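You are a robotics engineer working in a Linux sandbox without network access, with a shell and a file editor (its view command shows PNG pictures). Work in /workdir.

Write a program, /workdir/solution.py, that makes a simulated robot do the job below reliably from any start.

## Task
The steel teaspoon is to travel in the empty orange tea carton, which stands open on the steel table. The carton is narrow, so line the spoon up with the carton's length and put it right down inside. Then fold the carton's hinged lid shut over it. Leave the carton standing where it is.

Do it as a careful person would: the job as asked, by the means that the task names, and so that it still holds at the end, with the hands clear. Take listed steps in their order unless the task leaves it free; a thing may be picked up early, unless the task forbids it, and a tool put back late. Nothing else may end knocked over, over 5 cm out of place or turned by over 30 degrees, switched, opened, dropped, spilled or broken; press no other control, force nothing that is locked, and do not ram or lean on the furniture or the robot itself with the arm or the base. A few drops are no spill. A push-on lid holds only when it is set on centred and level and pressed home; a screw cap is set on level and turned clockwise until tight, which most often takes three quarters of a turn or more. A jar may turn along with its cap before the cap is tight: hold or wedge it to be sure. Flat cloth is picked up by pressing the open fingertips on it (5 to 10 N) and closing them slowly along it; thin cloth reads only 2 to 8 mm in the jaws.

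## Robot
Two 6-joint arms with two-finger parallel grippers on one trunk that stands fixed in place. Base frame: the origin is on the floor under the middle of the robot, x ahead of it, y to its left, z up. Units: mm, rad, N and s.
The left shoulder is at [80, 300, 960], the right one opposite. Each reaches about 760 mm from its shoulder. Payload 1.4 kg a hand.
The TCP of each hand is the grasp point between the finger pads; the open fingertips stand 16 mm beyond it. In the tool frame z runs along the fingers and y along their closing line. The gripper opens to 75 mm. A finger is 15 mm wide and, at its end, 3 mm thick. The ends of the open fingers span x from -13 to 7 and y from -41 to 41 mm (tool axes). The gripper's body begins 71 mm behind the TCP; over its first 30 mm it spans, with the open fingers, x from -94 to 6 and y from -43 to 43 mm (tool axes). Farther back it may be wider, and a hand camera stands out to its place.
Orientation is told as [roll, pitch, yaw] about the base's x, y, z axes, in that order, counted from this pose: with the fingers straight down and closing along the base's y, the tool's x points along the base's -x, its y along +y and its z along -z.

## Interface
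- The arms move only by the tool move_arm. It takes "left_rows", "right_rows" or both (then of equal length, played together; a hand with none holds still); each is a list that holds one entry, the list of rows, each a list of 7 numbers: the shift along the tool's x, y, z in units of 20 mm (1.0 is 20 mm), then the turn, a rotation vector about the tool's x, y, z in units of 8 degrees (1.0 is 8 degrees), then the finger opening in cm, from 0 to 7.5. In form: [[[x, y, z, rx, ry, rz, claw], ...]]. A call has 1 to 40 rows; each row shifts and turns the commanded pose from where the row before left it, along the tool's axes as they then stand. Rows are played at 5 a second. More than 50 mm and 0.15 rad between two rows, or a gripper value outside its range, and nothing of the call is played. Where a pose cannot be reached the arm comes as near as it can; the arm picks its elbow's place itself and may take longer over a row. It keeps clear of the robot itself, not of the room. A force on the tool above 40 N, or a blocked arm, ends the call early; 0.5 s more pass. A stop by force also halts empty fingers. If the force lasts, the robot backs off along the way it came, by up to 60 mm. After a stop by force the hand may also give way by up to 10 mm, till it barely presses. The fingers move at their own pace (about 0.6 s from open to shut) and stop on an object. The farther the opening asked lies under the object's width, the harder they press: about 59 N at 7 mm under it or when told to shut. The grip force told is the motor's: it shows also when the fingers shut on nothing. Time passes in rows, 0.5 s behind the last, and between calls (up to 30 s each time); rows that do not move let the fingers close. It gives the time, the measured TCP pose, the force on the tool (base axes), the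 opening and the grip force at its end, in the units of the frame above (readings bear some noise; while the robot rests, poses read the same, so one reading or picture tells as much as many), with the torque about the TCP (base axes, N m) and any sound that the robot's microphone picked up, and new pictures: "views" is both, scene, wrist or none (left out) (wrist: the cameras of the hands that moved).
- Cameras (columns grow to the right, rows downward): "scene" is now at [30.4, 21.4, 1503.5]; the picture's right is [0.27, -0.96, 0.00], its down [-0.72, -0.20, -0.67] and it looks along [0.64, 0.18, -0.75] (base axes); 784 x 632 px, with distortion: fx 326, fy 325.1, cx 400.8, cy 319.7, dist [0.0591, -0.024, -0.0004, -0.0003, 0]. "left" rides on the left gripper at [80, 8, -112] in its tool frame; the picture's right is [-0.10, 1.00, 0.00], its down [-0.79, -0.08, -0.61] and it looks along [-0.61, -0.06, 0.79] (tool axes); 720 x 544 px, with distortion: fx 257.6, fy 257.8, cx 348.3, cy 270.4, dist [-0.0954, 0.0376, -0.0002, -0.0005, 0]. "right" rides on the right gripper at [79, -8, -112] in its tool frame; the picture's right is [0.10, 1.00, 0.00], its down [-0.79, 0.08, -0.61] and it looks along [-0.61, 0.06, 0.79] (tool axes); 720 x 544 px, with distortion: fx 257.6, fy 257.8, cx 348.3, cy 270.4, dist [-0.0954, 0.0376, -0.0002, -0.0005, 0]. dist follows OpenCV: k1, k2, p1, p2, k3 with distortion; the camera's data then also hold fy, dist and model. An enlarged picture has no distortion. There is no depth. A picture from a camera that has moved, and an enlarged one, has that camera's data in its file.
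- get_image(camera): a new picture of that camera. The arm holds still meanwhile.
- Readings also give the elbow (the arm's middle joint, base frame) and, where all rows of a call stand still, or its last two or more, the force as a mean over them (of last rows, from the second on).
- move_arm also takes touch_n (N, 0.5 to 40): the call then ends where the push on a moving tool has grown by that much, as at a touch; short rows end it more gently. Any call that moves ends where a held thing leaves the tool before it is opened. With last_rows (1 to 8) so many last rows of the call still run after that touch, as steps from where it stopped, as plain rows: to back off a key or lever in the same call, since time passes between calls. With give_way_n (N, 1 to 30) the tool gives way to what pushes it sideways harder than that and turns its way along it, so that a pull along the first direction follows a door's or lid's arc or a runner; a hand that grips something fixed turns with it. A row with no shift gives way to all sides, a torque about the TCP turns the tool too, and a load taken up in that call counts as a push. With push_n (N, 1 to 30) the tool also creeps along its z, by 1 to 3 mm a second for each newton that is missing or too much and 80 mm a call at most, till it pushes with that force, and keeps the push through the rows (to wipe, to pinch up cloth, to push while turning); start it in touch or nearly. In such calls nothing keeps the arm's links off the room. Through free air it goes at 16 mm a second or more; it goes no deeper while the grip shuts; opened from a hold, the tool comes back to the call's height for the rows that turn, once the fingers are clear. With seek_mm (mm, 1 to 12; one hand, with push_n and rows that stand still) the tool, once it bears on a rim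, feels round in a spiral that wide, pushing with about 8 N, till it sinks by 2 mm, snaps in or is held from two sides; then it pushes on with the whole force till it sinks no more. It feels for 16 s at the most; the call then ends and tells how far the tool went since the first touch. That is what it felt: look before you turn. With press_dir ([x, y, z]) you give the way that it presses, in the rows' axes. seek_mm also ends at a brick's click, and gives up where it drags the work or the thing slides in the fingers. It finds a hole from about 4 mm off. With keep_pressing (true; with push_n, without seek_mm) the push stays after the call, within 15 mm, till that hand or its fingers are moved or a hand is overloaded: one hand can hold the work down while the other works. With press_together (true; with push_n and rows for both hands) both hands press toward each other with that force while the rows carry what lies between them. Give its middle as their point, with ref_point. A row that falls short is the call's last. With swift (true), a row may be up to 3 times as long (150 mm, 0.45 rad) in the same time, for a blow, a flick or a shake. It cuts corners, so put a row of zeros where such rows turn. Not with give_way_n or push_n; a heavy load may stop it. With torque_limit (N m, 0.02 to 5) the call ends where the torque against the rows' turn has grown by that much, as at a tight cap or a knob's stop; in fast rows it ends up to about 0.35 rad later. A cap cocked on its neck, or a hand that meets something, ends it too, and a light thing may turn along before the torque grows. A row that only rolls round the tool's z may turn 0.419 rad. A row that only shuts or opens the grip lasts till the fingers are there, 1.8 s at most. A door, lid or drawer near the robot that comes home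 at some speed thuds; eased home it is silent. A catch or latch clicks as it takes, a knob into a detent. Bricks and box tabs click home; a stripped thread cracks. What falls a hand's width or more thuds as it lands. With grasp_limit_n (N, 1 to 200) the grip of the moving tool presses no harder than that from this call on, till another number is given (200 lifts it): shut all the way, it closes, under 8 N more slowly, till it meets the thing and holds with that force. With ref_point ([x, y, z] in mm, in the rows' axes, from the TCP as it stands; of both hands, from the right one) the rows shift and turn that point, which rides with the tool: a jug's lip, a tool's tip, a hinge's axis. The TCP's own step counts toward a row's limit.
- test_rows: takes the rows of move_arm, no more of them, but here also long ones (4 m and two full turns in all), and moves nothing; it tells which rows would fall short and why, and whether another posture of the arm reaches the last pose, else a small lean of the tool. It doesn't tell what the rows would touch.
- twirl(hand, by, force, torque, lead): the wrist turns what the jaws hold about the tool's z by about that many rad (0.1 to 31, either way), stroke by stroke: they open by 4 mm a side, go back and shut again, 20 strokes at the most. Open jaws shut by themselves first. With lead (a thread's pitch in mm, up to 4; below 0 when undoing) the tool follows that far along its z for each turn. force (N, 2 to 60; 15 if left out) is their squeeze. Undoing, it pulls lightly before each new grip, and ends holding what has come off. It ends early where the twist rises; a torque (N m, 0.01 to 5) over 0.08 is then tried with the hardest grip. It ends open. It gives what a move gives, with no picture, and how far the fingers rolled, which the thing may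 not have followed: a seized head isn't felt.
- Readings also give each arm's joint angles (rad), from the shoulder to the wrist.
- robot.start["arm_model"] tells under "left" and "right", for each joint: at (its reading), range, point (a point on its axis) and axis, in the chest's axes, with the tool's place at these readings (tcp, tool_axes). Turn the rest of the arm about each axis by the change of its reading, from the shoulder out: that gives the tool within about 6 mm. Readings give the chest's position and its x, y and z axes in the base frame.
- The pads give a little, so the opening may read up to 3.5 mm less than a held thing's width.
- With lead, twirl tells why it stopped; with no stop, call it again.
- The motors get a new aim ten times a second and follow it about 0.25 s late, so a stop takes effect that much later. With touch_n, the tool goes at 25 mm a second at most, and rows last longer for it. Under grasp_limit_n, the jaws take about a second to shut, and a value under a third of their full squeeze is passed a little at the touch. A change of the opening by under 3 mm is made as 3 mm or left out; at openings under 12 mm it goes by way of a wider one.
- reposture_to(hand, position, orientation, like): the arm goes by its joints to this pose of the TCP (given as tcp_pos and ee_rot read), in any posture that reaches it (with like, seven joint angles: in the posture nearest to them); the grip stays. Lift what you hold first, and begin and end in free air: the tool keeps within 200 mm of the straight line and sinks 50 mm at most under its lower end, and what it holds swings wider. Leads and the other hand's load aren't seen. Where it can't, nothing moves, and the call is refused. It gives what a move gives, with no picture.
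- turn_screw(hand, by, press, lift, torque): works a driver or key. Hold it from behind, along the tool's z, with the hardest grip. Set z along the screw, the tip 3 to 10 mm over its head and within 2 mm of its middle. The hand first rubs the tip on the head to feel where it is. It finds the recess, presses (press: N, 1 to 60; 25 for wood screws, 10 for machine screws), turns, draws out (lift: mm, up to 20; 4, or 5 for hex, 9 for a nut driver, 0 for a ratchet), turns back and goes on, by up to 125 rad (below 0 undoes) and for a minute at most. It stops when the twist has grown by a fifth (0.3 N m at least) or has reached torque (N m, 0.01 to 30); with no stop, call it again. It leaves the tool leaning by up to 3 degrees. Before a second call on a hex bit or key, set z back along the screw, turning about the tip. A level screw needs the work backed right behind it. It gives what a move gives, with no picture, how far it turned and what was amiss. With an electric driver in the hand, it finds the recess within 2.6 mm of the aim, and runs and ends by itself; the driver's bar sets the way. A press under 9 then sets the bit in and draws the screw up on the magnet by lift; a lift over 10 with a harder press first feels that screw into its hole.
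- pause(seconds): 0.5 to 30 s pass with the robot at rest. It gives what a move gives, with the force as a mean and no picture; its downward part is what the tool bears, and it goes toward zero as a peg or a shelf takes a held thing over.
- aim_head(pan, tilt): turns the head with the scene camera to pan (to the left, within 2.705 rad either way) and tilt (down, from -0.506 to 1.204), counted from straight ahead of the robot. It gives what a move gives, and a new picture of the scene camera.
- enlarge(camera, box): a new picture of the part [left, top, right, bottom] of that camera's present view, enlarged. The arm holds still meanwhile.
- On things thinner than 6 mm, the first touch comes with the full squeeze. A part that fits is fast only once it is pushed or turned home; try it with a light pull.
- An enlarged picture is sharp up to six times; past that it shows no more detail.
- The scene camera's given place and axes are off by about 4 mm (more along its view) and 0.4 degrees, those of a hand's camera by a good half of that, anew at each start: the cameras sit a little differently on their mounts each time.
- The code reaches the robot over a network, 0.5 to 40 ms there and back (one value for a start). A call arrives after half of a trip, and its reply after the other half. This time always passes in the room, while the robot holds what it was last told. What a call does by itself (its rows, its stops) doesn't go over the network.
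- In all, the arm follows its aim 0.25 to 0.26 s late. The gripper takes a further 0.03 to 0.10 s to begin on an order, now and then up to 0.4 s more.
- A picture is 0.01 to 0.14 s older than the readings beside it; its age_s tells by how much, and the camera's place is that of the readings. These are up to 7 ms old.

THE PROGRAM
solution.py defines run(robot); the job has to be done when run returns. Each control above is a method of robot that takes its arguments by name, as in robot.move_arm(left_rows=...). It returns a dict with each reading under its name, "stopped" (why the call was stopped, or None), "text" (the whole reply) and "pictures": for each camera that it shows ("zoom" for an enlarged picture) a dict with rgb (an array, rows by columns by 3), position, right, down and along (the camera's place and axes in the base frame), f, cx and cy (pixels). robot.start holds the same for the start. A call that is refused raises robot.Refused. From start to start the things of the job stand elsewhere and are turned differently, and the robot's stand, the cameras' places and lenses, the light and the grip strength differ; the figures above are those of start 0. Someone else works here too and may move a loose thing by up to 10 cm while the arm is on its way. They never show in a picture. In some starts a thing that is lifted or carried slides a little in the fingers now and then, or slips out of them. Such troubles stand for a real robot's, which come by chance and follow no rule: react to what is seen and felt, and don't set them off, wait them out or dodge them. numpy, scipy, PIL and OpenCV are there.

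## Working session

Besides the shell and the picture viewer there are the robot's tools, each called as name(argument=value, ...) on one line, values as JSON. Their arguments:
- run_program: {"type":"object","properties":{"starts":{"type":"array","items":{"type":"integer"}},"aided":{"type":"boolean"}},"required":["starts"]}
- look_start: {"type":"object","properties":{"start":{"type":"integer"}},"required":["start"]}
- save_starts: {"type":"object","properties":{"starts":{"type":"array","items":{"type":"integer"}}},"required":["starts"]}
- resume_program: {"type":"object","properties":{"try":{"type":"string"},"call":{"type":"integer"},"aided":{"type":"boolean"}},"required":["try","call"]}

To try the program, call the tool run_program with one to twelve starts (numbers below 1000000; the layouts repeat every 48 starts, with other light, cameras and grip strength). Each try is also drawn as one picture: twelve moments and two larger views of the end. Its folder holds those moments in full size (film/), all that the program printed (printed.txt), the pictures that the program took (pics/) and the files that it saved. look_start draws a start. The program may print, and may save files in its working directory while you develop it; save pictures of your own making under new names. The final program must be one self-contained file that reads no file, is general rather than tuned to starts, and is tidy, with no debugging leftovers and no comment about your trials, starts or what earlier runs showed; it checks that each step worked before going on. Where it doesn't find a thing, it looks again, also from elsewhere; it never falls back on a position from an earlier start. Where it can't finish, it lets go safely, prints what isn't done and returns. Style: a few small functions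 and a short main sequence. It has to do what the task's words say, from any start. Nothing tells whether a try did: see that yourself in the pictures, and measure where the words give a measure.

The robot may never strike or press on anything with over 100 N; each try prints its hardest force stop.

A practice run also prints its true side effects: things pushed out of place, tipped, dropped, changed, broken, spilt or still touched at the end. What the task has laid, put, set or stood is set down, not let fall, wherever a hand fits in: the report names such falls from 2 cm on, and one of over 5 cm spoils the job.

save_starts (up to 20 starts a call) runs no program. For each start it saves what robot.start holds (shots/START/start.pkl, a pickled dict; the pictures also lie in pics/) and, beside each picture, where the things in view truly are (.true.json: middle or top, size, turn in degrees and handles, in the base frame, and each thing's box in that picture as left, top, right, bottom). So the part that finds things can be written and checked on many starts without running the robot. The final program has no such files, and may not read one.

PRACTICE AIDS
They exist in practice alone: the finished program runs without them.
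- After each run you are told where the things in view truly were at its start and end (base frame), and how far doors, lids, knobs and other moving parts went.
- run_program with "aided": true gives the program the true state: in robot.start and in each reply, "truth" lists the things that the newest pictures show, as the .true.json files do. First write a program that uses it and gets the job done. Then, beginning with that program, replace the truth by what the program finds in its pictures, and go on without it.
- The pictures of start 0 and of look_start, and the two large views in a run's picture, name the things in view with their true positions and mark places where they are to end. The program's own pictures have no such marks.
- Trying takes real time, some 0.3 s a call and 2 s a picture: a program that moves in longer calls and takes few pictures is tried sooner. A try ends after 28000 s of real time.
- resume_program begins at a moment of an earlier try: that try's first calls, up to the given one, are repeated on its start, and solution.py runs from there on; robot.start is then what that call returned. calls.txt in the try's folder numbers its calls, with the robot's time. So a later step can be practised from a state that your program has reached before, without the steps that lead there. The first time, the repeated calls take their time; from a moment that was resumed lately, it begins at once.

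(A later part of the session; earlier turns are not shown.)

```bash
cd /workdir; cat src/e_task.py
```

```text
# ---------------------------------------------------------------- finding things

class Room:
    """What is known of the things and of the job's progress."""

    def __init__(self):
        self.carton, self.lid, self.picture = None, LID_OPEN, None      # with the picture that it was measured in
        self.spoon, self.roll = None, 0                                 # the spoon's level frame, and its roll in that
        self.bare = None                                                # top view of the free table
        self.grips, self.grip, self.tried = None, None, []              # grips for the carton; the last one; pinches
        self.measured = self.dipped = self.released = self.stowed = False
        self.folds = 0


def travel(arm, room, goal):
    arm.lag = np.zeros(6)
    if abs(goal - arm.q).max() > 3:
        arm.move(plan_route(arm, room, goal))


def refit_carton(head, pic, room, rough):
    """Measure the carton and its lid in an enlarged picture, from a rough pose; tells whether it was there."""
    def place(x):
        return rough @ shift(*x.T[:3]) @ turn('z', x.T[3])

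    close = head.enlarge(box_round(pic, apply(rough, carton_points(LID_OPEN)), 35))
    lids = {room.lid, lid_angle(close, rough, room.folds)}
    T, quality = max((fit_carton(close, place, np.array([16, 16, 8, 8.0]), lid) for lid in lids), key=lambda f: f[1])
    if quality > 0.55:
        ray = T[:3, 3] - close['position']
        room.carton = levelled(shift(*ray * (TABLE - T[2, 3]) / ray[2]) @ T)
        room.lid, room.picture = lid_angle(close, T, room.folds), pic
    note_carton(close, T, quality, room.lid)  # dev
    return quality > 0.55


def find_carton(head, room, pans=(None, 0.5, -0.3, 0.1)):
    """Find the carton where it last was, or else anywhere; tells whether it has moved."""
    before = room.carton
    for pan in pans:
        pic = head.look(pan)
        if (before is not None and refit_carton(head, pic, room, before)
                or refit_carton(head, pic, room, guess_carton(pic, room.lid))):
            moved = before is None or apart(before, room.carton) > 3
            room.grips = None if moved else room.grips
            return moved
    raise Setback('the carton was not found')


def carton_moved(head, room):
    """Tells whether the carton has moved since it was last found, though an arm may hide much of it."""
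    count = new_orange(room.picture, head.look(), room.carton)
    log('new orange', count)  # dev
    return count > 25


def check_carton(head, room):
    if carton_moved(head, room):
        raise Setback('the carton has been moved')


def carton_tips(head, room, lid):
    """Tells whether the carton leans over its front edge when its lid has been pushed to this angle."""
    close = head.enlarge(box_round(room.picture, apply(room.carton, carton_points(LID_OPEN)), 35))
    mismatch, tilts, fits = carton_mismatch(close), np.arange(0, 19, 1.5), []
    for tilt in tilts:
        T = room.carton @ shift(y=-29) @ turn('x', tilt) @ shift(y=29)
        fits.append(mismatch(T, *carton_look(close, T, min(lid + 2.7 * tilt, LID_OPEN))))
    note_tilt(close, room, lid, tilts, fits)  # dev
    return min(fits[4:]) < min(fits[:3]) - 0.1


def sight_hand(arm, room, span):
    """Learn where the hand truly is from how its camera sees the carton; tells whether it saw it."""
    pic, tool, seen = arm.look(), arm.tool(), room.carton
    if in_sight(pic, apply(seen, carton_points(room.lid))).mean() < 0.6:
        return False

    def place(x):
        return tool @ twist(x) @ inv(tool) @ seen

    seen, quality = fit_carton(pic, place, np.repeat(span, 3), room.lid)
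    first = quality  # dev
    close = arm.enlarge(box_round(pic, apply(seen, carton_points(room.lid)), 20))
    seen, quality = fit_carton(close, place, np.repeat([3, 1.5], 3), room.lid)
    note_sight(arm, room, close, seen, quality, first)  # dev
    if quality > 0.75:
        arm.learn(room.carton @ inv(seen) @ tool)
    return quality > 0.75


def measure_arms(head, arms, room):
    """Learn each arm's errors from three sights of the carton."""
    for arm in arms:
        arm.sights, arm.error = [], np.zeros(9)
        for wrist in ((20, -60), (-20, 60), (0, 0), (-20, -80), (20, 80), (0, 30), (0, -30)):
            if len(arm.sights) < 3:
                travel(arm, room, plan_view(arm, room, apply(room.carton, carton_points(room.lid)[::8]), wrist)[2])
                if not sight_hand(arm, room, (12.0, 4.0) if arm.sights else (24.0, 7.0)):
                    check_carton(head, room)
        travel(arm, room, PARKED)
    if find_carton(head, room) or min(len(arm.sights) for arm in arms) < 2:
        raise Setback('the arms could not be measured against the carton')
    room.measured = True


def best_spoon(pic, room, frames, rests, span):
    """The pose of the spoon that fits best near these level frames, resting so; None if none fits well."""
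    fits = []
    for frame, (roll, spread) in product(frames, rests):
        def place(x):
            return frame @ shift(*x.T[:3]) @ turn('z', x.T[3]) @ resting(roll + x.T[4])

        fits.append(fit_spoon(pic, place, np.r_[span, spread], room.carton))
    T, quality = max(fits, key=lambda fit: fit[1])
    note_spoon(pic, room, T, quality, [f[1] for f in fits])  # dev
    return T if quality > 0.57 else None


def refit_spoon(eye, pic, room, rough, rests):
    """Measure the spoon on the table in an enlarged picture, from a rough pose; tells whether it was there."""
    close = eye.enlarge(box_round(pic, apply(rough, SPOON_POINTS), 40))
    T = best_spoon(close, room, [rough], rests, [25.0, 18, 5 if 'tool' in pic else 0.1, 14])
    if T is not None:
        room.spoon, room.roll = levelled(T @ shift(z=2)), atan(T[2, 1], T[2, 2])
    return T is not None


def sight_spoon(eye, room):
    """Look for the spoon anywhere on the table; tells whether it was found."""
    pic = eye.look()
    guesses = guess_spoons(roughness(pic, room.carton), 5)
    return any(refit_spoon(eye, pic, room, guess, RESTS) for guess in guesses)


def sight_inside(arms, room):
    """Look into the carton; tells whether the spoon lies on its floor."""
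    floor = apply(room.carton, np.array(list(product((-55, 0, 55), (-14, 14), [FLOOR + 5]))))
    _, arm, q = min((plan_view(arm, room, floor, distance=230) for arm in arms), key=lambda plan: plan[0])
    log('inside view', f'{_:.0f}')  # dev
    travel(arm, room, q)
    close = arm.enlarge(box_round(arm.look(), floor, 30))
    travel(arm, room, PARKED)
    frames = room.carton @ shift(z=FLOOR) @ turn('z', np.array([0, 180]))
    return best_spoon(close, room, frames, [(0, 25), (180, 28)], [8.0, 20, 5, 14]) is not None


def search_table(arms, room):
    """Look for the spoon with the hands' cameras, behind the carton first; tells whether it was found."""
    home = room.carton[:3, 3]
    away = on_table(*home[:2], atan(home[1], home[0]))
    for (x, y), arm in product(((110, 0), (0, -190), (0, 190)), arms[::-1]):
        cost, _, q = plan_view(arm, room, apply(away, np.array([[x, y - 50, 5], [x, y + 50, 5.0]])), distance=280)
        log('search view', x, y, arm.side, f'{cost:.0f}')  # dev
        if cost < 60:
            travel(arm, room, q)
            found = sight_spoon(arm, room)
            travel(arm, room, PARKED)
            if found:
                return True
    return False


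def find_spoon(head, arms, room):
    """Tells whether the spoon is in the carton; if it is not, it has been found on the table."""
    if room.dipped and sight_inside(arms, room):
        return True
    if sight_spoon(head, room) or search_table(arms, room):
        return False
    if room.released or sight_inside(arms, room):
        return True
    raise Setback('the spoon was not found')


# ---------------------------------------------------------------- handling

def bear_down(arm, q, steps=2):
    """Go down to these joint angles and on, till something has borne the hand for this many steps."""
    heights = []
    while len(heights) <= steps or heights[-1 - steps] - heights[-1] > 2:
        if len(heights) == steps + 7:
            raise Setback(f'the {arm.side} hand met nothing where it should have')
        arm.move([arm.raised(q, -3 * len(heights))], 4)
        heights.append(arm.tool()[2, 3])
    log('touch', r1(np.array(heights) - arm.tool(q)[2, 3]), 'tool axes', r1(step(arm.tool(q), arm.tool())))  # dev


def touch_table(arm, q):
    arm.feed([arm.raised(q, height) for height in (25, 16, 8)])
    bear_down(arm, q)


def check_grip(arm):
    if not 3 < arm.width < 12:
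        raise Slip('the spoon is not held by its edges')


def check_hold(arm, room):
    """Measure how the spoon now sits in the fingers; tells how far its ends have moved."""
    def place(x):
        return spoon @ pivot @ twist(x) @ inv(pivot)

    before, pic, spoon = arm.held, arm.look(), arm.tool() @ arm.held
    check_grip(arm)
    pivot = shift(*apply(inv(arm.held), np.array([[1, 0, 14.0]]))[0])
    close = arm.enlarge(box_round(pic, apply(spoon, SPOON_POINTS), 25))
    T, quality = fit_spoon(close, place, np.array([8, 1, 1.5, 15, 14, 8.0]), room.carton)
    note_hold(arm, close, T, quality, pivot)  # dev
    if quality > 0.6:
        arm.held = inv(arm.tool()) @ T
    return apart(before, arm.held)


def approach(arm, room, grip, refine):
    """Look at the spoon from close by; gives the grip, refined to how the spoon truly lies."""
    planned = room.spoon @ pinch(grip)
    try:
        arm.grip(max(WIDE, straddle(grip)))
        travel(arm, room, plan_hover(arm, room, arm.raised(arm.joints(planned), HOVER)))
        if not refit_spoon(arm, arm.look(), room, room.spoon, [(room.roll, 5)]):
            raise Setback('the spoon is not where it was')
        cost, grip = refine(arm, room, grip)
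    finally:
        room.tried.append(planned)
    log(f'ease {cost:.0f} lean {grip.lean:.0f}', gdesc(grip), f'roll {room.roll:.0f}')  # dev
    if np.isinf(cost):
        raise Setback('the spoon lies beyond this grip')
    return grip


def pick(arm, room, grip):
    """Pinch the spoon and lift it; a leaning hand shuts by stages, to keep its lower finger on the table."""
    q = arm.joints(room.spoon @ pinch(grip))
    travel(arm, room, arm.raised(q, HOVER))
    for k, opening in enumerate(np.arange(straddle(grip), 11, -10 if abs(grip.lean) > 10 else -75)):
        arm.grip(opening)
        (bear_down if k else touch_table)(arm, arm.raised(q, opening / 2 * abs(sin(grip.lean))))
    arm.held, room.grip = inv(seat(grip)) @ resting(room.roll), grip
    arm.grip(SHUT)
    arm.move([arm.raised(q, HOVER)], 10)
    log('width', arm.width)  # dev
    if not 0.4 < arm.width < 12:
        raise Slip('the spoon was not caught')


def lay(arm, room, spots, prices):
    """Lay the held spoon down on the best of these spots."""
    cost, leans = lay_costs(arm, room, spots, room.grip)
    best = (cost + prices).argmin()
    log('lay', r1(spots[best][:2, 3], 0), f'{atan(spots[best][1, 0], spots[best][0, 0]):.0f} {cost[best]:.0f} lean {leans[best]}')  # dev
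    if np.isinf((cost + prices)[best]):
        raise Setback('there is no place to lay the spoon')
    q = arm.joints(spots[best] @ seat(room.grip._replace(lean=leans[best])))
    travel(arm, room, arm.raised(q, HOVER))
    touch_table(arm, q)
    arm.move([arm.q], 4)
    arm.grip(NARROW)
    arm.held = None
    arm.move([arm.raised(q, HOVER)], 10)


def lower_into_carton(head, arm, room):
    """Line the spoon up over the carton, lower its bowl to the floor, let go and come out the same way."""
    check_hold(arm, room)
    for _ in range(3):
        mouth, bottom = (arm.tool(q) for q in plan_dip(arm, room))
        travel(arm, room, arm.joints(mouth))
        if check_hold(arm, room) < 10:
            break
    sight_hand(arm, room, (7.0, 2.5))
    way, depth, room.dipped = np.linspace(arm.joints(mouth), arm.joints(bottom), 10), 0, True
    try:
        for depth, q in enumerate(way):
            arm.feed([q])
            if depth % 3 == 0:
                check_carton(head, room)
        check_grip(arm)
        note_in(arm, room)  # dev
        arm.grip(LOOSE)
        arm.held, room.released = None, True
        note_in(arm, room)  # dev
    finally:
        arm.feed(way[:depth][::-1])


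def move_spoon(head, arms, room):
    """Take the spoon into the carton, or to a place where it can be gripped for that."""
    room.dipped = room.released = False
    room.bare = bare_table(roughness(room.picture, room.carton), room)
    room.grips = room.grips or final_grips(arms, room)
    arm, grip, stopover = plan_pick(arms, room)
    pick(arm, room, approach(arm, room, grip, best_lift if stopover else best_take))
    if stopover:
        lay(arm, room, *stopover)
    else:
        room.grips = [(hand, other, cost + 8 * (other.pitch == grip.pitch)) for hand, other, cost in room.grips]
        lower_into_carton(head, arm, room)


def fold_lid(head, arms, room):
    """Push the lid round with the shut fingers and press it home; back off if the carton tips instead."""
    cost, arm, x = min((plan_fold(arm, room) for arm in arms), key=lambda plan: plan[0])
    log(f'FOLD {arm.side[0]} {cost:.0f}', brief=True)  # dev
    if cost > 200:
        raise Setback('the lid is out of reach')
    arm.grip(SHUT)
    travel(arm, room, arm.raised(lid_push(arm, room, x, 0, 15).q, 40))
    sight_hand(arm, room, (7.0, 2.5))
    way = [lid_push(arm, room, x, 0, 15)] * 2
    arm.feed([push.q for push in way])
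    check_carton(head, room)
    for k, share in enumerate(0.9 * np.linspace(0, 1, 13)**1.3):
        way.append(lid_push(arm, room, x, share, 1))
        arm.feed([way[-1].q], 4)
        if k in (4, 6, 8) and carton_tips(head, room, way[-1].lid):
            arm.feed([push.q for push in way[::-2]], 4)
            raise Setback('the carton tips')
    shut = lid_push(arm, room, x, 1).q
    room.lid, room.folds = 0, room.folds + 1
    arm.move([arm.raised(shut, 2)], 2)
    bear_down(arm, shut, 4)
    arm.move([arm.raised(shut, 40)], 8)


def put_back(head, arm, room):
    """Lay the held spoon down on a free piece of table near the place that it was taken from."""
    berth = 20
    if arm.tool()[2, 3] > TABLE + RIM:
        arm.move([arm.raised(arm.q, 40)], 10)
    if carton_moved(head, room):
        travel(arm, room, arm.raised(arm.joints(room.spoon @ pinch(room.grip)), 200))
        try:
            find_carton(head, room, [None])
        except Setback:                 # the arm hides it
            berth = 130
    spots, prices = bare_spots(room)
    free = carton_distance(apply(inv(room.carton) @ spots, SPOON_POINTS), room.lid).min(-1)
    lay(arm, room, spots, prices + apart(spots, room.spoon) / 20 + 10 * over(berth - free))


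def clear_hands(head, arms, room):
    """Empty the hands and park them."""
    for arm in arms:
        if arm.width <= 0.4:
            arm.held = None
        if arm.held is not None:
            put_back(head, arm, room)
        if room.carton is None:
            arm.opening = WIDE
            arm.move([PARKED])
        else:
            if clearance(arm, arm.q, room, arm.opening) < 10:
                arm.move([arm.raised(arm.q, 50)], 10)
            travel(arm, room, PARKED)


def next_step(head, arms, room):
    """See how things stand and do what comes next; tells whether the job is done."""
    find_carton(head, room)
    if not room.measured:
        measure_arms(head, arms, room)
    room.stowed = room.stowed or find_spoon(head, arms, room)
    done = room.stowed and room.lid < 1 + room.folds * 1.2
    if not room.stowed:
        move_spoon(head, arms, room)
    elif not done:
        fold_lid(head, arms, room)
    return done


def give_up(head, arms, room, troubles):
    """Put down what is held, park the hands and say what is left undone."""
    for _ in range(3):
        with suppress(*troubles):
            clear_hands(head, arms, room)
            break
    print('Not done:', 'the lid is not shut.' if room.stowed else 'the spoon is not in the carton, nor the lid shut.')


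def run(robot):
    head, arms, room = Head(robot), [Arm(robot, 'left'), Arm(robot, 'right')], Room()
    DEV.room = room  # dev
    troubles, patience = (Setback, robot.Refused), 36
    while patience > 0:
        patience -= 1
        try:
            clear_hands(head, arms, room)
            if next_step(head, arms, room):
                log('DONE lid', room.lid, brief=True)  # dev
                return
        except troubles as trouble:
            log('!', str(trouble)[:45], brief=True)  # dev
            patience -= 0 if isinstance(trouble, Slip) else 2
    give_up(head, arms, room, troubles)
```

```bash
cd /workdir; cat src/b_vis.py src/c_arm.py
```

```text
# ---------------------------------------------------------------- pictures

GRID = np.stack(np.meshgrid(np.arange(200, 900, 2.0), np.arange(-560, 560, 2.0), TABLE + 5, indexing='ij'), -1)[:, :, 0]


def camera(pic):
    return pose(np.stack([pic['right'], pic['down'], pic['along']], 1), pic['position'])


def project(pic, points):
    local = apply(inv(camera(pic)), points)
    x, y = np.moveaxis(np.clip(local[..., :2] / np.maximum(local[..., 2:], 1e-3), -2.5, 2.5), -1, 0)
    k1, k2, p1, p2, k3 = pic.get('dist', np.zeros(5))
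    r = x * x + y * y
    gain = 1 + r * (k1 + r * (k2 + r * k3))
    x, y = x * gain + 2 * p1 * x * y + p2 * (r + 2 * x * x), y * gain + p1 * (r + 2 * y * y) + 2 * p2 * x * y
    return np.stack([pic['f'] * x + pic['cx'], pic.get('fy', pic['f']) * y + pic['cy']], -1)


def sample(image, pixels):
    flat = pixels.reshape(-1, pixels.shape[-2], 2).astype(np.float32)
    return cv2.remap(image, flat, None, cv2.INTER_LINEAR).reshape(pixels.shape[:-1] + image.shape[2:])


def blur(image, sigma):
    return cv2.GaussianBlur(image.astype(np.float32), (0, 0), sigma)


def tones(pic):
    """Log brightness, with the colours stressed."""
    light = np.log(blur(pic['rgb'], 0.8) + 25)
    return 2 * light - light.mean(2, keepdims=True)


def orange(pic):
    r, g, b = np.moveaxis(blur(pic['rgb'], 1), -1, 0)
    total = r + g + b + 30
    return np.clip((r - g) / total * 10 - 0.8, 0, 1) * np.clip((g - b) / total * 25, 0, 1)


def new_orange(before, now, carton):
    """How many pixels near the carton are orange that were not in an earlier picture from the same place."""
    left, top, right, bottom = box_round(now, apply(carton, carton_points(LID_OPEN)), 100)
    fresh = (orange(now) > 0.7) & (cv2.dilate(orange(before), np.ones((5, 5))) < 0.4)
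    return cv2.erode(fresh.astype(np.uint8), np.ones((3, 3)))[top:bottom, left:right].sum()


def edge_field(image, sigma):
    """Strength and doubled direction of the edges."""
    gx, gy = (cv2.Sobel(image, -1, *order, scale=1 / 8) for order in ((1, 0), (0, 1)))
    xx, xy, yy = (gx * gx).mean(2), (gx * gy).mean(2), (gy * gy).mean(2)
    return blur(np.stack([xx - yy, 2 * xy], -1) / (xx + yy + 0.012**2)[..., None], sigma)


def behind_carton(eye, points, lid):
    """Which points the carton hides from the eye, all in the carton's frame."""
    hidden, ray = np.zeros(points.shape[:-1], bool), points - eye
    for corner, a, b in carton_faces(lid):
        t = ((corner - eye) @ np.cross(a, b)) / (ray @ np.cross(a, b) + 1e-9)
        hit = eye + t[..., None] * ray - corner
        inside = (abs(hit @ a / (a @ a) - 0.5) < 0.5) & (abs(hit @ b / (b @ b) - 0.5) < 0.5)
        hidden |= inside & (t > 0) & ((1 - t) * norm(ray, axis=-1) > 1.5)
    return hidden


def in_sight(pic, points, carton=None):
    """Which points lie in the picture, hidden neither by the camera's own hand nor by the carton."""
    pixels, eye = project(pic, points), pic['position']
    seen = ((pixels > 4) & (pixels < np.array(pic['rgb'].shape[1::-1]) - 4)).all(-1)
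    if 'tool' in pic:
        local, start = apply(inv(pic['tool']), points), apply(inv(pic['tool']), eye[None])
        length = norm(local - start, axis=-1, keepdims=True)
        for way in range(50, 170, 5):
            seen &= hand_distance(start + (local - start) * np.minimum(way, length - 8) / length, pic['opening']) > 2
    if carton is not None:
        seen &= ~behind_carton(apply(inv(carton), eye[None])[0], apply(inv(carton), points), LID_OPEN)
    return seen


def normals(pic, T, points, ways):
    pixels = project(pic, apply(T, points))
    along = project(pic, apply(T, points + ways)) - pixels
    return pixels, along[..., ::-1] * [-1, 1] / (norm(along, axis=-1, keepdims=True) + 1e-9)


def edge_match(pic, field, T, points, ways):
    """How well the picture's edges run along a model's, at each of its points."""
    pixels, across = normals(pic, T, points, ways)
    f, u, v = sample(field, pixels), across[..., 0], across[..., 1]
    return f[..., 0] * (u * u - v * v) + f[..., 1] * 2 * u * v


def snap(pic, image, place, x, span, points, ways, reach):
    """Pull the pose place(x) onto the edges within reach pixels; also tells which points have met one."""
    pixels, across = normals(pic, place(x), points, ways)
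    offsets = np.arange(-reach - 1, reach + 1.1, 0.5)
    line = pixels[:, None] + across[:, None] * offsets[:, None]
    profile = sum(sample(image, line + k * across[:, None, ::-1] * [1, -1]) for k in (-2, 0, 2)) / 3
    slope = norm(profile[:, 2:] - profile[:, :-2], axis=-1) / 3**0.5
    left, mid, right, offsets = slope[:, :-2], slope[:, 1:-1], slope[:, 2:], offsets[2:-2]
    peaks = (mid >= left) & (mid >= right)
    best = np.arange(len(points)), (peaks * mid / (mid + 0.02) * np.exp(-0.5 * (offsets / reach)**2)).argmax(1)
    fine = 0.25 * np.clip((left - right) / (left - 2 * mid + right - 1e-9), -1, 1)
    found = pixels + across * (offsets + fine)[best][:, None]
    weight = (peaks * np.clip(mid / 0.012 - 0.3, 0, 1))[best]

    def miss(x):
        return ((project(pic, apply(place(x), points)) - found) * across).sum(1)

    x = least_squares(lambda x: np.r_[miss(x) * weight, x / span], x, bounds=(-1.3 * span, 1.3 * span), loss='cauchy',
                      f_scale=max(0.7, reach / 4), x_scale=span, max_nfev=8).x
    return x, weight * (abs(miss(x)) < 1.3)


# ---------------------------------------------------------------- seeing the carton

def carton_look(pic, T, lid):
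    """The carton's visible edges, and spots on its faces with +1 for orange and -1 for its inside and its label."""
    eye, edges, spots, signs = apply(inv(T), pic['position'][None])[0], {}, [], []
    patch = np.stack(np.meshgrid(*[np.linspace(0.06, 0.94, 7)] * 2), -1).reshape(-1, 2)
    label = (patch[:, 0] > 0.3) & (abs(patch[:, 1] - 0.54) < 0.31)
    for k, (corner, a, b) in enumerate(carton_faces(lid)):
        outside = (eye - corner) @ np.cross(a, b) > 0
        for start, way in ((corner, a), (corner, b), (corner + a, b), (corner + b, a)):
            if outside or min(start[2], start[2] + way[2]) >= RIM:
                edges[tuple(np.round(start / 2 + way / 4))] = trace([start, start + way], 4)
        if k < 5:
            spots.append(corner + patch @ [a, b])
            signs.append(np.where(outside & ~(label & (k == 4)), 1, -1))
    (points, ways), spots = map(np.vstack, zip(*edges.values())), np.vstack(spots)
    a, b = (in_sight(pic, apply(T, p)) & ~behind_carton(eye, p, lid) for p in (points, spots))
    a &= (abs(points[:, 0] - 6) > 35) | (norm(points[:, 1:] - corner[1:], axis=1) > 0.1)    # the tab's root is unmarked
    return points[a], ways[a], spots[b], np.concatenate(signs)[b]


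def carton_mismatch(pic, colour_weight=0.5):
    """A function that rates carton poses against the picture, lower being better."""
    field, colour = edge_field(tones(pic), 2.5), blur(orange(pic), 2)

    def mismatch(T, points, ways, spots, signs):
        if min(len(points), len(spots)) < 40:
            return np.zeros(T.shape[:-2])
        paint = (sample(colour, project(pic, apply(T, spots))) - 0.5) * signs
        return -edge_match(pic, field, T, points[::2], ways[::2]).mean(-1) - colour_weight * paint.mean(-1)
    return mismatch


def fit_carton(pic, place, span, lid=LID_OPEN):
    """The carton's pose place(x) with x within the span, and the share of its edges that were found."""
    image, mismatch, look = tones(pic), carton_mismatch(pic), carton_look(pic, place(0 * span), lid)
    x, _ = evolve(lambda X: mismatch(place(X), *look), -span, span, 2500, 30)
    for reach in (6, 4, 3, 2):
        points, ways, _, _ = carton_look(pic, place(x), lid)
        if len(points) < 40:
            return place(x), 0.0
        x, met = snap(pic, image, place, x, span, points, ways, reach)
    return place(x), met.mean()


def guess_carton(pic, lid):
    """The carton's rough pose anywhere on the table, found round the largest orange patch."""
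    patch = blur(sample(orange(pic), project(pic, GRID + [0, 0, 45])), 20)
    x, y, _ = GRID[np.unravel_index(patch.argmax(), patch.shape)]
    mismatch, tries = carton_mismatch(pic), []
    for yaw in range(0, 360, 20):
        look = carton_look(pic, on_table(x, y, yaw), lid)
        tries.append(evolve(lambda X: mismatch(on_table(*X.T), *look),
                            [x - 90, y - 90, yaw - 12], [x + 90, y + 90, yaw + 12], 800, 8))
    return on_table(*min(tries, key=lambda found: found[1])[0])


def lid_angle(pic, carton, folded):
    """How far the lid is open. Seen edge on it shows too little to go by; before a fold, it is likely wide open."""
    mismatch, angles = carton_mismatch(pic, 1.1), np.arange(0, LID_OPEN + 1, 1.5)
    _, y, z = apply(inv(carton), pic['position'][None])[0]
    doubt = 0.2 * np.exp(-(sin(angles - atan(z - RIM, 29 - y)) / 0.12)**2) + (not folded) * over(96 - angles) / 250
    angle = angles[np.argmin([mismatch(carton, *carton_look(pic, carton, lid)) for lid in angles] + doubt)]
    return LID_OPEN if angle > LID_OPEN - 6 else angle


# ---------------------------------------------------------------- seeing the spoon and the fingers

def roughness(pic, carton):
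    """Top view of the table: 0 where it is bare, 1 at edges and things, and 0.5 where it is not seen."""
    light = np.log(pic['rgb'].mean(2) + 25)
    detail = sample(blur(abs(blur(light, 0.7) - blur(light, 1.6)), 0.7), project(pic, GRID))
    seen = in_sight(pic, GRID, carton)
    grain = np.percentile(detail[seen], 25) if seen.any() else 0
    return np.where(seen, 1 - np.exp(-(over(detail - grain) / (2.5 * grain + 0.003))**2), 0.5).astype(np.float32)


def bare_table(rough, room):
    """Top view of the distance to the nearest edge or other thing, on the piece of table round the carton."""
    local = apply(inv(room.spoon), GRID)
    own = np.hypot(over(abs(local[..., 0]) - 65), local[..., 1]) < 30
    _, marks, sizes, _ = cv2.connectedComponentsWithStats(((rough > 0.35) & ~own).astype(np.uint8))
    clear = (marks == 0) | (sizes[marks, cv2.CC_STAT_AREA] < 25)
    bare = 2 * cv2.distanceTransform(clear.astype(np.uint8), cv2.DIST_L2, 5)
    _, pieces = cv2.connectedComponents((bare > 18).astype(np.uint8))
    near = off_line(GRID, room.carton[:3, 3], room.spoon[:3, 3]) < 90
    return bare * (pieces == np.bincount(pieces[near & (bare > 18)], minlength=1).argmax())


def guess_spoons(rough, count):
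    """Poses of the most spoon-like marks in the top view."""
    cells, yaws = np.stack(np.meshgrid(*[np.arange(-120, 121, 2.0)] * 2, indexing='ij'), -1), range(0, 360, 6)
    scores = []
    for yaw in yaws:
        x, y = np.moveaxis(cells @ turn('z', yaw)[:2, :2], -1, 0)
        off = np.maximum(abs(y) - np.interp(x, SPOON_X, SPOON_Y), abs(x) - 70)
        on, beside, beyond = off < 1, abs(off - 19) < 7, (abs(abs(x) - 103) < 15) & (abs(y) < 4)
        scores.append(cv2.filter2D(rough, -1, on / on.sum() - beside / beside.sum() - beyond / beyond.sum() / 2))
    best, yaw = np.max(scores, 0), np.array(yaws)[np.argmax(scores, 0)]
    for _ in range(count):
        cell = np.unravel_index(best.argmax(), best.shape)
        yield on_table(*GRID[cell][:2], yaw[cell])
        best[norm(GRID - GRID[cell], axis=-1) < 70] = -1


def fit_spoon(pic, place, span, carton=None):
    """The spoon's pose place(x) with x within the span, and how well its outline was found, up to 1."""
    image = tones(pic)
    if 'tool' in pic:                   # from close by, the spoon's blurred mirror image in the steel would mislead
        image -= 0.8 * blur(image, 3)
    field, x = edge_field(image, 2), 0 * span

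    def outline(x):
        seen = in_sight(pic, apply(place(x), SPOON_OUTLINE[0]), carton)
        return SPOON_OUTLINE[0][seen], SPOON_OUTLINE[1][seen]

    def mismatch(X):
        match = edge_match(pic, field, place(X), points, ways)
        beyond = edge_match(pic, field, place(X), points + 2.5 * np.cross([0, 0, 1], ways), ways)
        return np.average(0.7 * over(beyond) - match, axis=-1, weights=1 + 4 * abs(ways[:, 1]))

    points, ways = outline(x)
    if len(points) >= 30:
        x, _ = evolve(mismatch, -span, span, 4000, 16)
    for reach in (4, 3, 2):
        points, ways = outline(x)
        if len(points) < 30:
            return place(x), 0.0
        x, met = snap(pic, image, place, x, span, points, ways, reach)
    match = edge_match(pic, edge_field(image, 1.2), place(x), points, ways)
    eye = apply(inv(place(x)), pic['position'][None])[0]
    plain = min(1, 0.55 + 0.6 * len(points) / len(SPOON_OUTLINE[0]), 0.5 + 1.5 * abs(eye[2]) / norm(eye))
    return place(x), plain * np.average(met + match, weights=1 + 4 * abs(ways[:, 1])) / 2


def fit_fingers(pic, tool, opening):
    """By what shift the fingers appear off the tool's pose in their own camera's picture."""
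    edge = np.array([(6.8, 20.9, -45.9), (6.8, 15.4, -32.9), (6.8, 7.3, -13.9), (6.8, 2.3, 13.3), (6.8, -0.3, 13.3),
                     (-3.2, -0.5, 13.3), (-30.2, 0.9, -13.9), (-49.2, 2.8, -32.9)]) + [0, opening / 2, 0]
    points, ways = map(np.vstack, zip(trace(edge, 2), trace(edge * [1, -1, 1], 2)))
    field, span = edge_field(tones(pic), 1), np.full(3, 8.0)

    def place(x):
        return tool @ shift(*x.T)

    x, _ = evolve(lambda X: -edge_match(pic, field, place(X), points, ways).mean(-1), -span, span, rounds=10)
    x, met = snap(pic, tones(pic), place, x, span, points, ways, 2)
    return shift(*x * (met.mean() > 0.6))


def box_round(pic, points, margin):
    """The part of the picture that holds these points with some millimetres to spare."""
    around = np.vstack([np.eye(3), -np.eye(3)])[:, None] * margin
    pixels, size = project(pic, (points + around).reshape(-1, 3)), np.array(pic['rgb'].shape[1::-1])
    low = np.clip(pixels.min(0), 0, size - 40)
    return [int(v) for v in (*low, *np.clip(pixels.max(0), low + 40, size))]


# ---------------------------------------------------------------- the robot

class Head:
    """The scene camera."""

    def __init__(self, robot):
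        self.robot = robot

    def look(self, pan=None):
        if pan is not None:
            self.robot.aim_head(pan=pan, tilt=0.85)
        return self.robot.get_image(camera='scene')['pictures']['scene']

    def enlarge(self, box):
        return self.robot.enlarge(camera='scene', box=box)['pictures']['zoom']


class Arm:
    """One arm with its camera. It learns from sights of the carton where its hand truly is."""

    def __init__(self, robot, side):
        self.robot, self.side, self.sign = robot, side, 1 if side == 'left' else -1
        self.shoulder = np.array([60, 300 * self.sign, 960.0])
        self.low = np.array([-22.5 * self.sign - 38, -25, 27, -83, -68, -112])
        self.high = np.array([-22.5 * self.sign + 38, 85, 160, 83, 68, 112])
        self.error, self.sights = np.zeros(9), []       # offsets of the six joints and of the shoulder
        self.lag, self.held = np.zeros(6), None         # what the soft joints trail by; the spoon in the tool's frame
        self.read(robot.start)
        self.aim, self.opening = self.reading, self.width
        pic = robot.start['pictures'][side]
        self.unskew = inv(fit_fingers(pic, self.reading, self.width))
        self.mount = self.unskew @ inv(self.reading) @ camera(pic)

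    def read(self, reply):
        axes = Rotation.from_euler('xyz', reply[self.side + '_ee_rot']).as_matrix() @ np.diag([-1, 1, -1])
        self.reading = pose(axes, reply[self.side + '_tcp_pos'])
        self.q, self.width = joint_angles(self.shoulder, self.reading), reply[self.side + '_grip_width']

    def links(self, q, error=None):
        error = self.error if error is None else error
        return links(self.shoulder + error[6:], q + error[:6])

    def tool(self, q=None):
        return self.links(self.q if q is None else q)[2]

    def joints(self, T):
        return joint_angles(self.shoulder + self.error[6:], T, self.low[2] + self.error[2]) - self.error[:6]

    def raised(self, q, height):
        """The joint angles with the hand this much higher, lifted from the shoulder."""
        reach = norm(self.tool(q)[..., :2, 3] - self.shoulder[:2], axis=-1) - 20
        return q - np.degrees(height / reach)[..., None] * np.eye(6)[1]

    def within(self, q):
        return np.clip(q, self.low - [2, 2, 0, 2, 2, 2], self.high + 2)

    def strain(self, q):
        """By how many degrees these joint angles pass the limits."""
        return (over(self.low - q) + over(q - self.high)).sum(-1)

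    def learn(self, true_tool):
        """Take in one more sight of the tool's true pose; sights from postures like this one count more."""
        self.sights.append((self.q, true_tool))
        angles, tools = map(np.array, zip(*self.sights))
        doubt = np.outer(1 + 1.5 * np.tanh(norm(angles - self.q, axis=1) / 30), [0.8, 0.8, 0.8, 0.2, 0.2, 0.2])
        self.error = least_squares(lambda e: np.r_[(step(self.links(angles, e)[2], tools) / doubt).ravel(),
                                                   e[:6] / 2.5, e[6:] / 10], self.error, loss='soft_l1', f_scale=2).x

    def corrected(self, pic):
        eye = self.tool() @ self.unskew @ inv(self.reading) @ camera(pic)
        return dict(pic, right=eye[:3, 0], down=eye[:3, 1], along=eye[:3, 2], position=eye[:3, 3],
                    tool=self.tool(), opening=self.width)

    def look(self):
        self.read(self.robot.pause(seconds=0.5))
        return self.corrected(self.robot.get_image(camera=self.side)['pictures'][self.side])

    def enlarge(self, box):
        return self.corrected(self.robot.enlarge(camera=self.side, box=box)['pictures']['zoom'])

    def send(self, rows):
        rows = [[*map(float, row), self.opening / 10] for row in rows]
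        reply = self.robot.move_arm(**{self.side + '_rows': [rows]}, grasp_limit_n=12)
        self.read(reply)
        note_move(self, rows, reply)  # dev
        if reply['stopped']:
            self.aim, self.lag = self.reading, np.zeros(6)
            if 'left the tool' in reply['stopped']:
                raise Slip('the spoon slipped')
            raise Setback(f"the {self.side} arm was {reply['stopped']}")

    def move(self, path, pace=30.0):
        """Go through these joint angles, by up to pace millimetres a row."""
        corners = [joint_angles(self.shoulder, self.aim)] + [self.within(q) + self.lag for q in path]
        poses = [self.aim]
        for a, b in zip(corners, corners[1:]):
            fine = links(self.shoulder, np.linspace(a, b, 21))[2]
            rows = step(fine[:-1], fine[1:])
            size = max(norm(rows[:, :3], axis=1).max(), 4.5 * norm(rows[:, 3:], axis=1).max()) * 20
            poses += list(links(self.shoulder, np.linspace(a, b, int(size / pace) + 2)[1:])[2])
        for k in range(0, len(poses) - 1, 39):
            part = np.array(poses[k:k + 40])
            self.aim = part[-1]
            self.send([*step(part[:-1], part[1:]) / [20, 20, 20, 8, 8, 8], np.zeros(6)])

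    def feed(self, path, pace=8.0):
        """Go through these joint angles one by one, each time making up for what the soft joints fell short."""
        for q in path:
            self.move([q], pace)
            self.lag = np.clip(self.lag + 0.6 * (self.within(q) - self.q), -2.5, 2.5)

    def grip(self, opening):
        self.opening = opening
        self.send(np.zeros((7 if opening == SHUT else 3, 6)))
```

```bash
cd /workdir; cat src/d_plan.py
```

```text
# ---------------------------------------------------------------- planning

def off_line(points, a, b):
    """Level distance of points from the stretch between a and b."""
    way, d = (b - a)[:2], (points - a)[..., :2]
    return norm(d - np.clip(d @ way / (way @ way + 1), 0, 1)[..., None] * way, axis=-1)


def clearance(arm, q, room, opening, held=None, lid=None, touching=None):
    """How far the arm, and the spoon if held, keep from everything but the 'table' or 'lid' that the fingers touch."""
    elbow, wrist, tool = arm.links(q)
    lid, balls = room.lid if lid is None else lid, hand_balls(opening)
    x, y, z = np.moveaxis(apply(tool, balls[:, :3]), -1, 0)
    home = room.carton[:3, 3]
    work = off_line(np.stack([x, y, z], -1), home, home if room.spoon is None else room.spoon[:3, 3])
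    other_arm = np.maximum(np.maximum(arm.sign * y + 240, 1150 - z), x - 430)
    unknown_things = np.maximum(z - TABLE - 160, 300 - work)
    zone = np.minimum(np.minimum(other_arm, unknown_things), x - 110) - balls[:, 3]

    forearm = elbow[..., None, :3, 3] + np.linspace(0, 1, 6)[:, None] * (wrist - elbow)[..., None, :3, 3]
    spoon = np.zeros((0, 3)) if held is None else apply(held, SPOON_POINTS)
    points = np.concatenate([np.stack([x, y, z], -1), forearm, apply(tool, spoon)], -2)
    radii = np.r_[balls[:, 3], np.full(6, 45), np.zeros(spoon.shape[-2])]
    local = apply(inv(room.carton), points).astype(np.float32)
    table = (local[..., 2] - radii)[..., 12 * (touching == 'table'):]
    carton = (carton_distance(local, lid) - radii)[..., 12 * (touching == 'lid'):]
    edges = apply(inv(tool) @ room.carton, carton_points(lid)).astype(np.float32)
    hand = hand_distance(edges, opening) + (touching == 'lid') * 2 * over(edges[..., 2] + 40)
    return np.concatenate([zone, table, carton, hand], -1).min(-1)


def plan_route(arm, room, goal, margin=30):
    """Joint angles from here to the goal, wide of everything; a held spoon stays above the table."""
    start, along = arm.q, np.linspace(0, 3, 37)
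    blend = over(1 - abs(along[:, None] - np.arange(4)))
    straight = np.linspace(start, goal, 4)
    least = min(8, *clearance(arm, straight[[0, 3]], room, arm.opening, arm.held) - 2)

    def corners(X):
        return straight + np.pad(X.reshape(-1, 2, 6), ((0, 0), (1, 1), (0, 0)))

    def cost(X):
        Q = blend @ corners(X)
        free = clearance(arm, Q, room, arm.opening, arm.held)
        steps = norm(np.diff(Q, axis=1) * [8, 8, 6, 4, 3, 2], axis=-1)
        risk = over(margin - free)**2 / 60
        if arm.held is not None:
            centres = (arm.tool(Q) @ arm.held)[..., :3, 3]
            risk += over(off_line(centres, centres[0, 0], centres[0, -1]) - 50) / 5
        strain = arm.strain(Q[:, [12, 24]]).sum(-1)
        return (steps * (1 + risk[:, 1:] + risk[:, :-1])).sum(-1) + 300 * strain + 1e5 * over(least - free).sum(-1)

    best, reach = np.zeros(12), np.tile([20, 35, 35, 45, 45, 60], 2)
    if cost(best[None])[0] > 1.3 * norm((goal - start) * [8, 8, 6, 4, 3, 2]) + 300:
        found, found_cost = evolve(cost, -reach, reach, 300, 25, 60)
        best = found if found_cost < cost(best[None])[0] else best
    if cost(best[None])[0] > 1e5:
        raise Setback(f'the {arm.side} arm has no clear way')
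    return corners(best)[0, 1:]


def plan_view(arm, room, targets, wrist=None, distance=240):
    """The cost and the joint angles of the best view on the targets, with the last two joints about as asked."""
    inside = apply(inv(room.carton), targets)

    def cost(Q):
        eye = arm.tool(Q) @ arm.mount
        x, y, z = np.moveaxis(apply(inv(eye), targets), -1, 0)
        way, local = eye[:, :3, 3] - targets.mean(0), apply(inv(room.carton), eye[:, :3, 3])
        total = ((over(abs(atan(x, z)) - 35) + over(abs(atan(y, z) + 22) - 15)).mean(1)
                 + abs(norm(way, axis=1) - distance) / 10 + over(50 - atan(way[:, 2], norm(way[:, :2], axis=1))) / 3
                 + over(40 - clearance(arm, Q, room, WIDE)))
        if wrist is None:
            return total + 60 * np.mean([behind_carton(point, local, room.lid) for point in inside], 0)
        off_lid = abs((local[:, 1] - 29) * sin(room.lid) + (local[:, 2] - RIM) * cos(room.lid))
        return total + over(55 - off_lid) + abs(Q[:, 4:] - wrist) @ [0.12, 0.1]

    q, least = evolve(cost, arm.low, arm.high, 2500, 35)
    return least, arm, q


def plan_hover(arm, room, q):
    """Joint angles near these from which the hand's camera has the whole spoon in view."""
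    targets = apply(room.spoon, SPOON_SIDE[[0, 6, -1]])

    def cost(X):
        eye = arm.tool(q + X) @ arm.mount
        x, y, z = np.moveaxis(apply(inv(eye), targets), -1, 0)
        way, local = eye[:, :3, 3] - targets[1], apply(inv(room.carton), eye[:, :3, 3])
        hidden = np.mean([behind_carton(point, local, room.lid) for point in apply(inv(room.carton), targets)], 0)
        return ((over(abs(atan(x, z)) - 42) + over(abs(atan(y, z)) - 36)).max(1) + 40 * hidden + norm(X, axis=1) / 4
                + over(45 - atan(way[:, 2], norm(way[:, :2], axis=1))) / 2 + over(norm(way, axis=1) - 240) / 5
                + 20 * arm.strain(q + X) + over(25 - clearance(arm, q + X, room, arm.opening)))

    found, least = evolve(cost, np.full(6, -25), np.full(6, 25), 600, 25, 80)
    return q + found * (least + 2 < cost(np.zeros((1, 6)))[0])


def seat(grip):
    """The tool's pose in the spoon's frame, the fingertips shut on the handle and down on the table."""
    axes = turn('x', grip.lean) @ turn('y', grip.pitch) @ turn('z', grip.facing) @ turn('x', 180)
    rise, height = axes[..., 2, :3], spoon_height(grip.along)
    corner = np.clip(-8 * rise[..., 0], -1, 1)
    depth = (height - (5 - 3 * abs(corner)) * abs(rise[..., 0]) - 5 * abs(rise[..., 1])) / -rise[..., 2]
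    return shift(grip.along, 0, height) @ axes @ shift(-1 - 3 * corner, 0, depth - 16)


def pinch(grip):
    """The tool's pose in the spoon's frame before it shuts; a skew or leaning pinch draws the spoon into its seat."""
    aside = 0.6 * spoon_height(grip.along) * sin(grip.lean) / cos(grip.lean)
    return shift(grip.along) @ turn('z', grip.skew) @ shift(-grip.along, -aside) @ seat(grip)


def straddle(grip):
    """The opening that the fingers come down with."""
    return NARROW + 0.6 * abs(grip.skew) + 0.4 * over(abs(grip.lean) - 10)


def pinch_cost(arm, room, T, opening):
    """A price for each of these tool poses on the table: 0 if it is easy, infinite if it is out of reach."""
    q = arm.joints(T)
    cost, within = np.full(len(T), np.inf), arm.strain(q) == 0
    low, middle, high = (clearance(arm, arm.raised(q[within], height), room, width, touching='table')
                         for height, width in ((0, NARROW), (HOVER / 3, opening), (HOVER, max(opening, WIDE))))
    free = np.minimum(low, middle)
    cost[within] = np.where(free > -10, 6 * over(8 - free) + over(20 - high) + over(40 - q[within, 2]), np.inf)
    return cost + sum(20 * (apart(T, tried) < 20) for tried in room.tried)


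def lean_costs(arm, room, spoons, grip):
    """The price of this grip for each of the slight leans (rows) and each of these spoon poses (columns)."""
    grips = [grip._replace(lean=lean, skew=0) for lean in LEANS]
    return np.array([pinch_cost(arm, room, spoons @ pinch(grip), straddle(grip)) for grip in grips])


def lean_price(along, lean, roll):
    """The price of leaning otherwise than the spoon, whose flat handle may then turn on its side in the fingers."""
    roll = (roll + 90) % 180 - 90
    return (lean - 0.9 * roll * (abs(roll) > 9))**2 / np.where(along < FLAT_END, 5, 100)


def best_take(arm, room, grip):
    """The cost of this grip on the spoon as it lies, and the grip with the slight lean that suits best."""
    cost = lean_costs(arm, room, room.spoon[None], grip)[:, 0] + lean_price(grip.along, LEANS, room.roll)
    return cost.min(), grip._replace(lean=LEANS[cost.argmin()])


def lay_costs(arm, room, spots, grip):
    """For each of these spots, the price of setting the spoon down with this grip, and the lean that suits best."""
    cost = lean_costs(arm, room, spots, grip) + LEANS[:, None]**2 / 10
    return cost.min(0), LEANS[cost.argmin(0)]


def upturned(held):
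    return held[..., 2, 2] > 0


def dipped(end, incline, yaw, roll, x, y, gap, upturned):
    """The spoon's pose in the carton's frame, its bowl down near one end and the gap over the floor."""
    T = (turn('z', end) @ shift(x, y) @ turn('z', yaw) @ turn('y', incline) @ turn('x', roll + 180 * upturned)
         @ shift(-70, 0, -9.5))
    return shift(z=FLOOR + 4 + gap - apply(T, SPOON_POINTS)[..., 2].min(-1)) @ T


DIP_LOW, DIP_HIGH = [10, -25, -60, 60, -8], [78, 25, 60, 67, 8]     # incline, yaw, roll, x, y
GAPS = 1, 30, 80                    # a dip may end over the floor only where the hand cannot get lower


def overhang(points):
    """How far these points in the carton's frame reach out of its mouth, where they are under the rim."""
    return over(np.minimum((abs(points[..., :2]) - [68, 21]).max(-1), RIM + 5 - points[..., 2]).max(-1))


def dip_cost(arm, room, held, end, X):
    """How far the spoon has yet to sink from this dip, with a price on tight spots and on awkward angles."""
    spoon = dipped(end, *X.T, upturned(held))
    fingers = apply(spoon @ inv(held), np.linspace([0, 0, 16], [0, 0, -104], 25))
    through = over(8 - carton_distance(fingers, room.lid).min(-1)) + overhang(fingers) / 3
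    tool = room.carton @ spoon @ inv(held)
    q, sink = arm.joints(tool), (spoon @ [0, 0, 7, 1])[:, 2] - FLOOR - 7
    tight = over(7 - clearance(arm, q, room, LOOSE))
    return (sink + X[:, 5] + 6 * overhang(apply(spoon, SPOON_POINTS)) + 20 * (through + arm.strain(q))
            + 3 * tight * (1 + tight) + 60 * over(abs(tool[:, 2, 1]) - 0.4)
            + 1.5 * over(X[:, 0] - 70) + 0.5 * over(abs(X[:, 1]) - 12))


def final_grips(arms, room):
    """Grips near the handle's end, each with its arm and the cost of the best dip into the carton."""
    def cost(X):
        return dip_cost(arm, room, inv(seat(Grip(X[:, 0], pitch, facing))), end, X[:, 1:]) + 1.2 * (-32 - X[:, 0])

    grips = []
    for gap in GAPS:
        for arm, facing, pitch, end in product(arms, (0, 180), range(-40, 41, 8), (0, 180)):
            x, least = evolve(cost, [-44, *DIP_LOW, 0], [-32, *DIP_HIGH, gap], 500, 30, 60)
            if least < 130 + 1.5 * gap:
                grips.append((arm, Grip(x[0], pitch, facing), least + facing / 8 + pitch**2 / 150))
                if gap > 1 or least > 75: log('grip', arm.side[0], facing, pitch, end, r1(x, 0), f'{least:.0f}')  # dev
        if grips:
            return grips
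    raise Setback('no hand has a way into the carton')


def plan_exit(arm, room, bottom):
    """The cost and the end of the best straight way, in joint angles, that lifts the held spoon out of the carton."""
    def cost(X):
        Q = bottom + X[:, None] * np.linspace(0, 1, 16)[1:, None]
        free = clearance(arm, Q, room, LOOSE, arm.held)
        spoon = apply(inv(room.carton) @ arm.tool(Q) @ arm.held, SPOON_POINTS)
        height = spoon[:, -1, :, 2].min(-1) - RIM
        return (norm(X, axis=1) / 3 + 5 * over(18 - height) + 2 * over(height - 22) + 20 * arm.strain(bottom + X)
                + (0.7 * over(np.linspace(6, 18, 15) - free) + 30 * over(3 - free) + overhang(spoon)).sum(-1))

    way, least = evolve(cost, [-15, -35, -40, -45, -35, -45], [15, 25, 40, 45, 35, 45], 600, 30, 80)
    return least, bottom + way


def plan_dip(arm, room):
    """Joint angles with the held spoon just over the carton's mouth, and with its bowl down on the floor."""
    plans = []
    for gap, end in product(GAPS, (0, 180) * 2):
        x, dip = evolve(lambda X: dip_cost(arm, room, arm.held, end, X), [*DIP_LOW, 0], [*DIP_HIGH, gap], 1500, 50)
        if dip < min([plan[0] for plan in plans] + [260]):
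            bottom = arm.joints(room.carton @ dipped(end, *x, upturned(arm.held)) @ inv(arm.held))
            way, mouth = plan_exit(arm, room, bottom)
            if way < 120:
                plans.append((dip + way, mouth, bottom))
                if dip + way <= min(plan[0] for plan in plans): note = (arm, room, x, dip, end, mouth - bottom, way, bottom)  # dev
    if not plans:
        raise Setback(f'the {arm.side} hand has no way into the carton')
    note_dip(*note)  # dev
    return min(plans, key=lambda plan: plan[0])[1:]


def bare_spots(room, count=1000):
    """The spoon's own place and random ones on bare table, with a price on those near an edge or another thing."""
    spots = on_table(*RANDOM.uniform([300, -380, -180], [690, 380, 180], (20 * count, 3)).T)
    spots[0] = room.spoon
    cells = (apply(spots, SPOON_POINTS[::2])[..., 1::-1] - GRID[0, 0, 1::-1]) / 2
    free = sample(room.bare, cells).min(-1)
    chosen = np.r_[0, 1 + np.flatnonzero(free[1:] > 20)[:count]]
    return spots[chosen], over(90 - free[chosen]) / 4


def best_lift(arm, room, grip):
    """The cost and the grip of the easiest pinch with this grip's pitch and facing, to carry the spoon elsewhere."""
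    along, least, best = np.array([-56, -42, -26, -10, 1, 12]), np.inf, grip
    ways = [(lean**2 / 25 + skew**2 / 40, lean, skew) for lean in range(-56, 57, 7) for skew in range(-45, 46, 15)]
    for price, lean, skew in sorted(ways):
        grips = grip._replace(along=along, lean=lean, skew=skew)
        T, opening = room.spoon @ pinch(grips), straddle(grips)
        if price < least and arm.strain(arm.joints(T)).min() == 0:
            swung = apply(inv(room.carton) @ T @ inv(seat(grips)), SPOON_POINTS)
            cost = (price + abs(along) / 10 + abs(grip.pitch) / 16 + pinch_cost(arm, room, T, opening)
                    + lean_price(along, lean, room.roll) + (along < FLAT_END) * skew**2 / 10 + over(-43 - along)
                    + 5 * over(3 - hand_distance(apply(inv(pinch(grips)), SPOON_OUTLINE[0]), opening).min(-1))
                    + 5 * over(abs(skew) / 4 - carton_distance(swung, room.lid).min(-1)))
            if cost.min() < least:
                least, best = cost.min(), grips._replace(along=along[cost.argmin()])
    return least, best


def plan_pick(arms, room):
    """The arm and the grip to take the spoon with. If it needs a better grip first: spots to lay it on, with prices."""
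    (spots, prices), options, takes, lifts = bare_spots(room), [], [], []
    for arm, grip, dip in room.grips:
        cost, leaning = best_take(arm, room, grip)
        options.append((cost + dip, arm, leaning, None))
        takes.append(lean_costs(arm, room, spots, grip) + dip)
    for arm, facing, pitch in product(arms, (0, 180), range(-48, 49, 8)):
        cost, grip = best_lift(arm, room, Grip(0, pitch, facing))
        lifts.append((cost, arm, grip, lay_costs(arm, room, spots, grip)[0]))

    # What is left to do from each spot, however the spoon comes to rest: one more grip, or two.
    takes, lays = np.min(takes, 0).T, np.array([lift[-1] for lift in lifts])
    rest = prices + np.mean([(takes + lean_price(-40, LEANS, roll)).min(1) for roll in (-16, 0, 0, 16)], 0)
    rest = np.minimum(rest, prices + (lays + (lays + rest).min(1, keepdims=True) + 35).min(0))
    rest += norm(spots[:, :3, 3] - room.spoon[:3, 3], axis=1) / 40 + 25
    rest[0] += 50
    options += [(cost + (lay + rest).min(), arm, grip, (spots, rest)) for cost, arm, grip, lay in lifts]
    least, *plan = min(options, key=lambda option: option[0])
    note_pick(room, least, *plan, min(o[0] for o in options if o[3] is None), len(spots))  # dev
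    if np.isinf(least):
        raise Setback('the spoon is out of reach')
    return plan


def lid_push(arm, room, X, share, gap=0):
    """The push when this share of the lid's swing is done: joint angles with the shut fingers the gap off the lid,
    the lid's angle, how far the fingertips reach past its face, and how far from the hinge the fingers touch it."""
    down, side, roll = (X[..., 2:5] + share * X[..., 5:8]).T
    way, lid = room.carton[:3, 3] - arm.shoulder, min(room.lid + 20, LID_OPEN) * (1 - share)
    axes = turn('z', atan(way[1], way[0])) @ turn('y', down) @ turn('x', side) @ turn('z', roll)
    face = room.carton @ shift(0, 29, RIM + 1) @ turn('x', -lid)
    spot = shift(X[..., 0], -44 - (X[..., 1] - 44) * min(lid / 90, 1))
    hand = spot @ pose((inv(face) @ axes)[..., :3, :3]) @ shift(-1, 0, -16)
    x, y, z = np.moveaxis(apply(hand, SHUT_FINGERS), -1, 0)
    depth = -z * (abs(x) < 77) * (-y < 59 + 11 * (abs(x - 6) < 38))
    past = depth.max(-1)
    lever = np.where(depth > past[..., None] - 3, -y, 70).min(-1)
    return Push(arm.joints(face @ shift(z=past + gap) @ hand), lid, past, lever)


def plan_fold(arm, room):
    """The cost and the parameters of the best way for this arm to push the lid round.
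    The light carton tips unless the push begins far from the hinge, on the lid's tab if that can be reached."""
    def cost(X):
        start, off_centre = arm.raised(lid_push(arm, room, X, 0, 15).q, 40), abs(X[:, 0] - 6)
        total = (off_centre / 10 + 10 * over(np.minimum(off_centre - 22, X[:, 1] - 52)) + norm(X[:, 5:], axis=1) / 10
                 + 20 * arm.strain(start) + over(15 - clearance(arm, start, room, SHUT)))
        for share in np.linspace(0, 1, 6):
            q, lid, past, lever = lid_push(arm, room, X, share)
            free = clearance(arm, q, room, SHUT, lid=lid, touching='lid')
            flank = abs(arm.tool(q)[:, :3, 2] @ (room.carton @ turn('x', -lid))[:3, 2] + 1)
            total += (20 * arm.strain(q) + 2 * over(15 - free) + 100 * over(flank - 1.85) + over(past - 5) / 2
                      + over(past - 5 - over(lever - X[:, 1])) + (lid > 70) * over(62 - lever))
        return total

    x, least = evolve(cost, [-58, 40, 90, -70, -112, -45, -60, -60], [58, 61, 185, 70, 112, 45, 60, 60], 2500, 40)
    note_fold(arm, x, least)  # dev
    return least, arm, x
```

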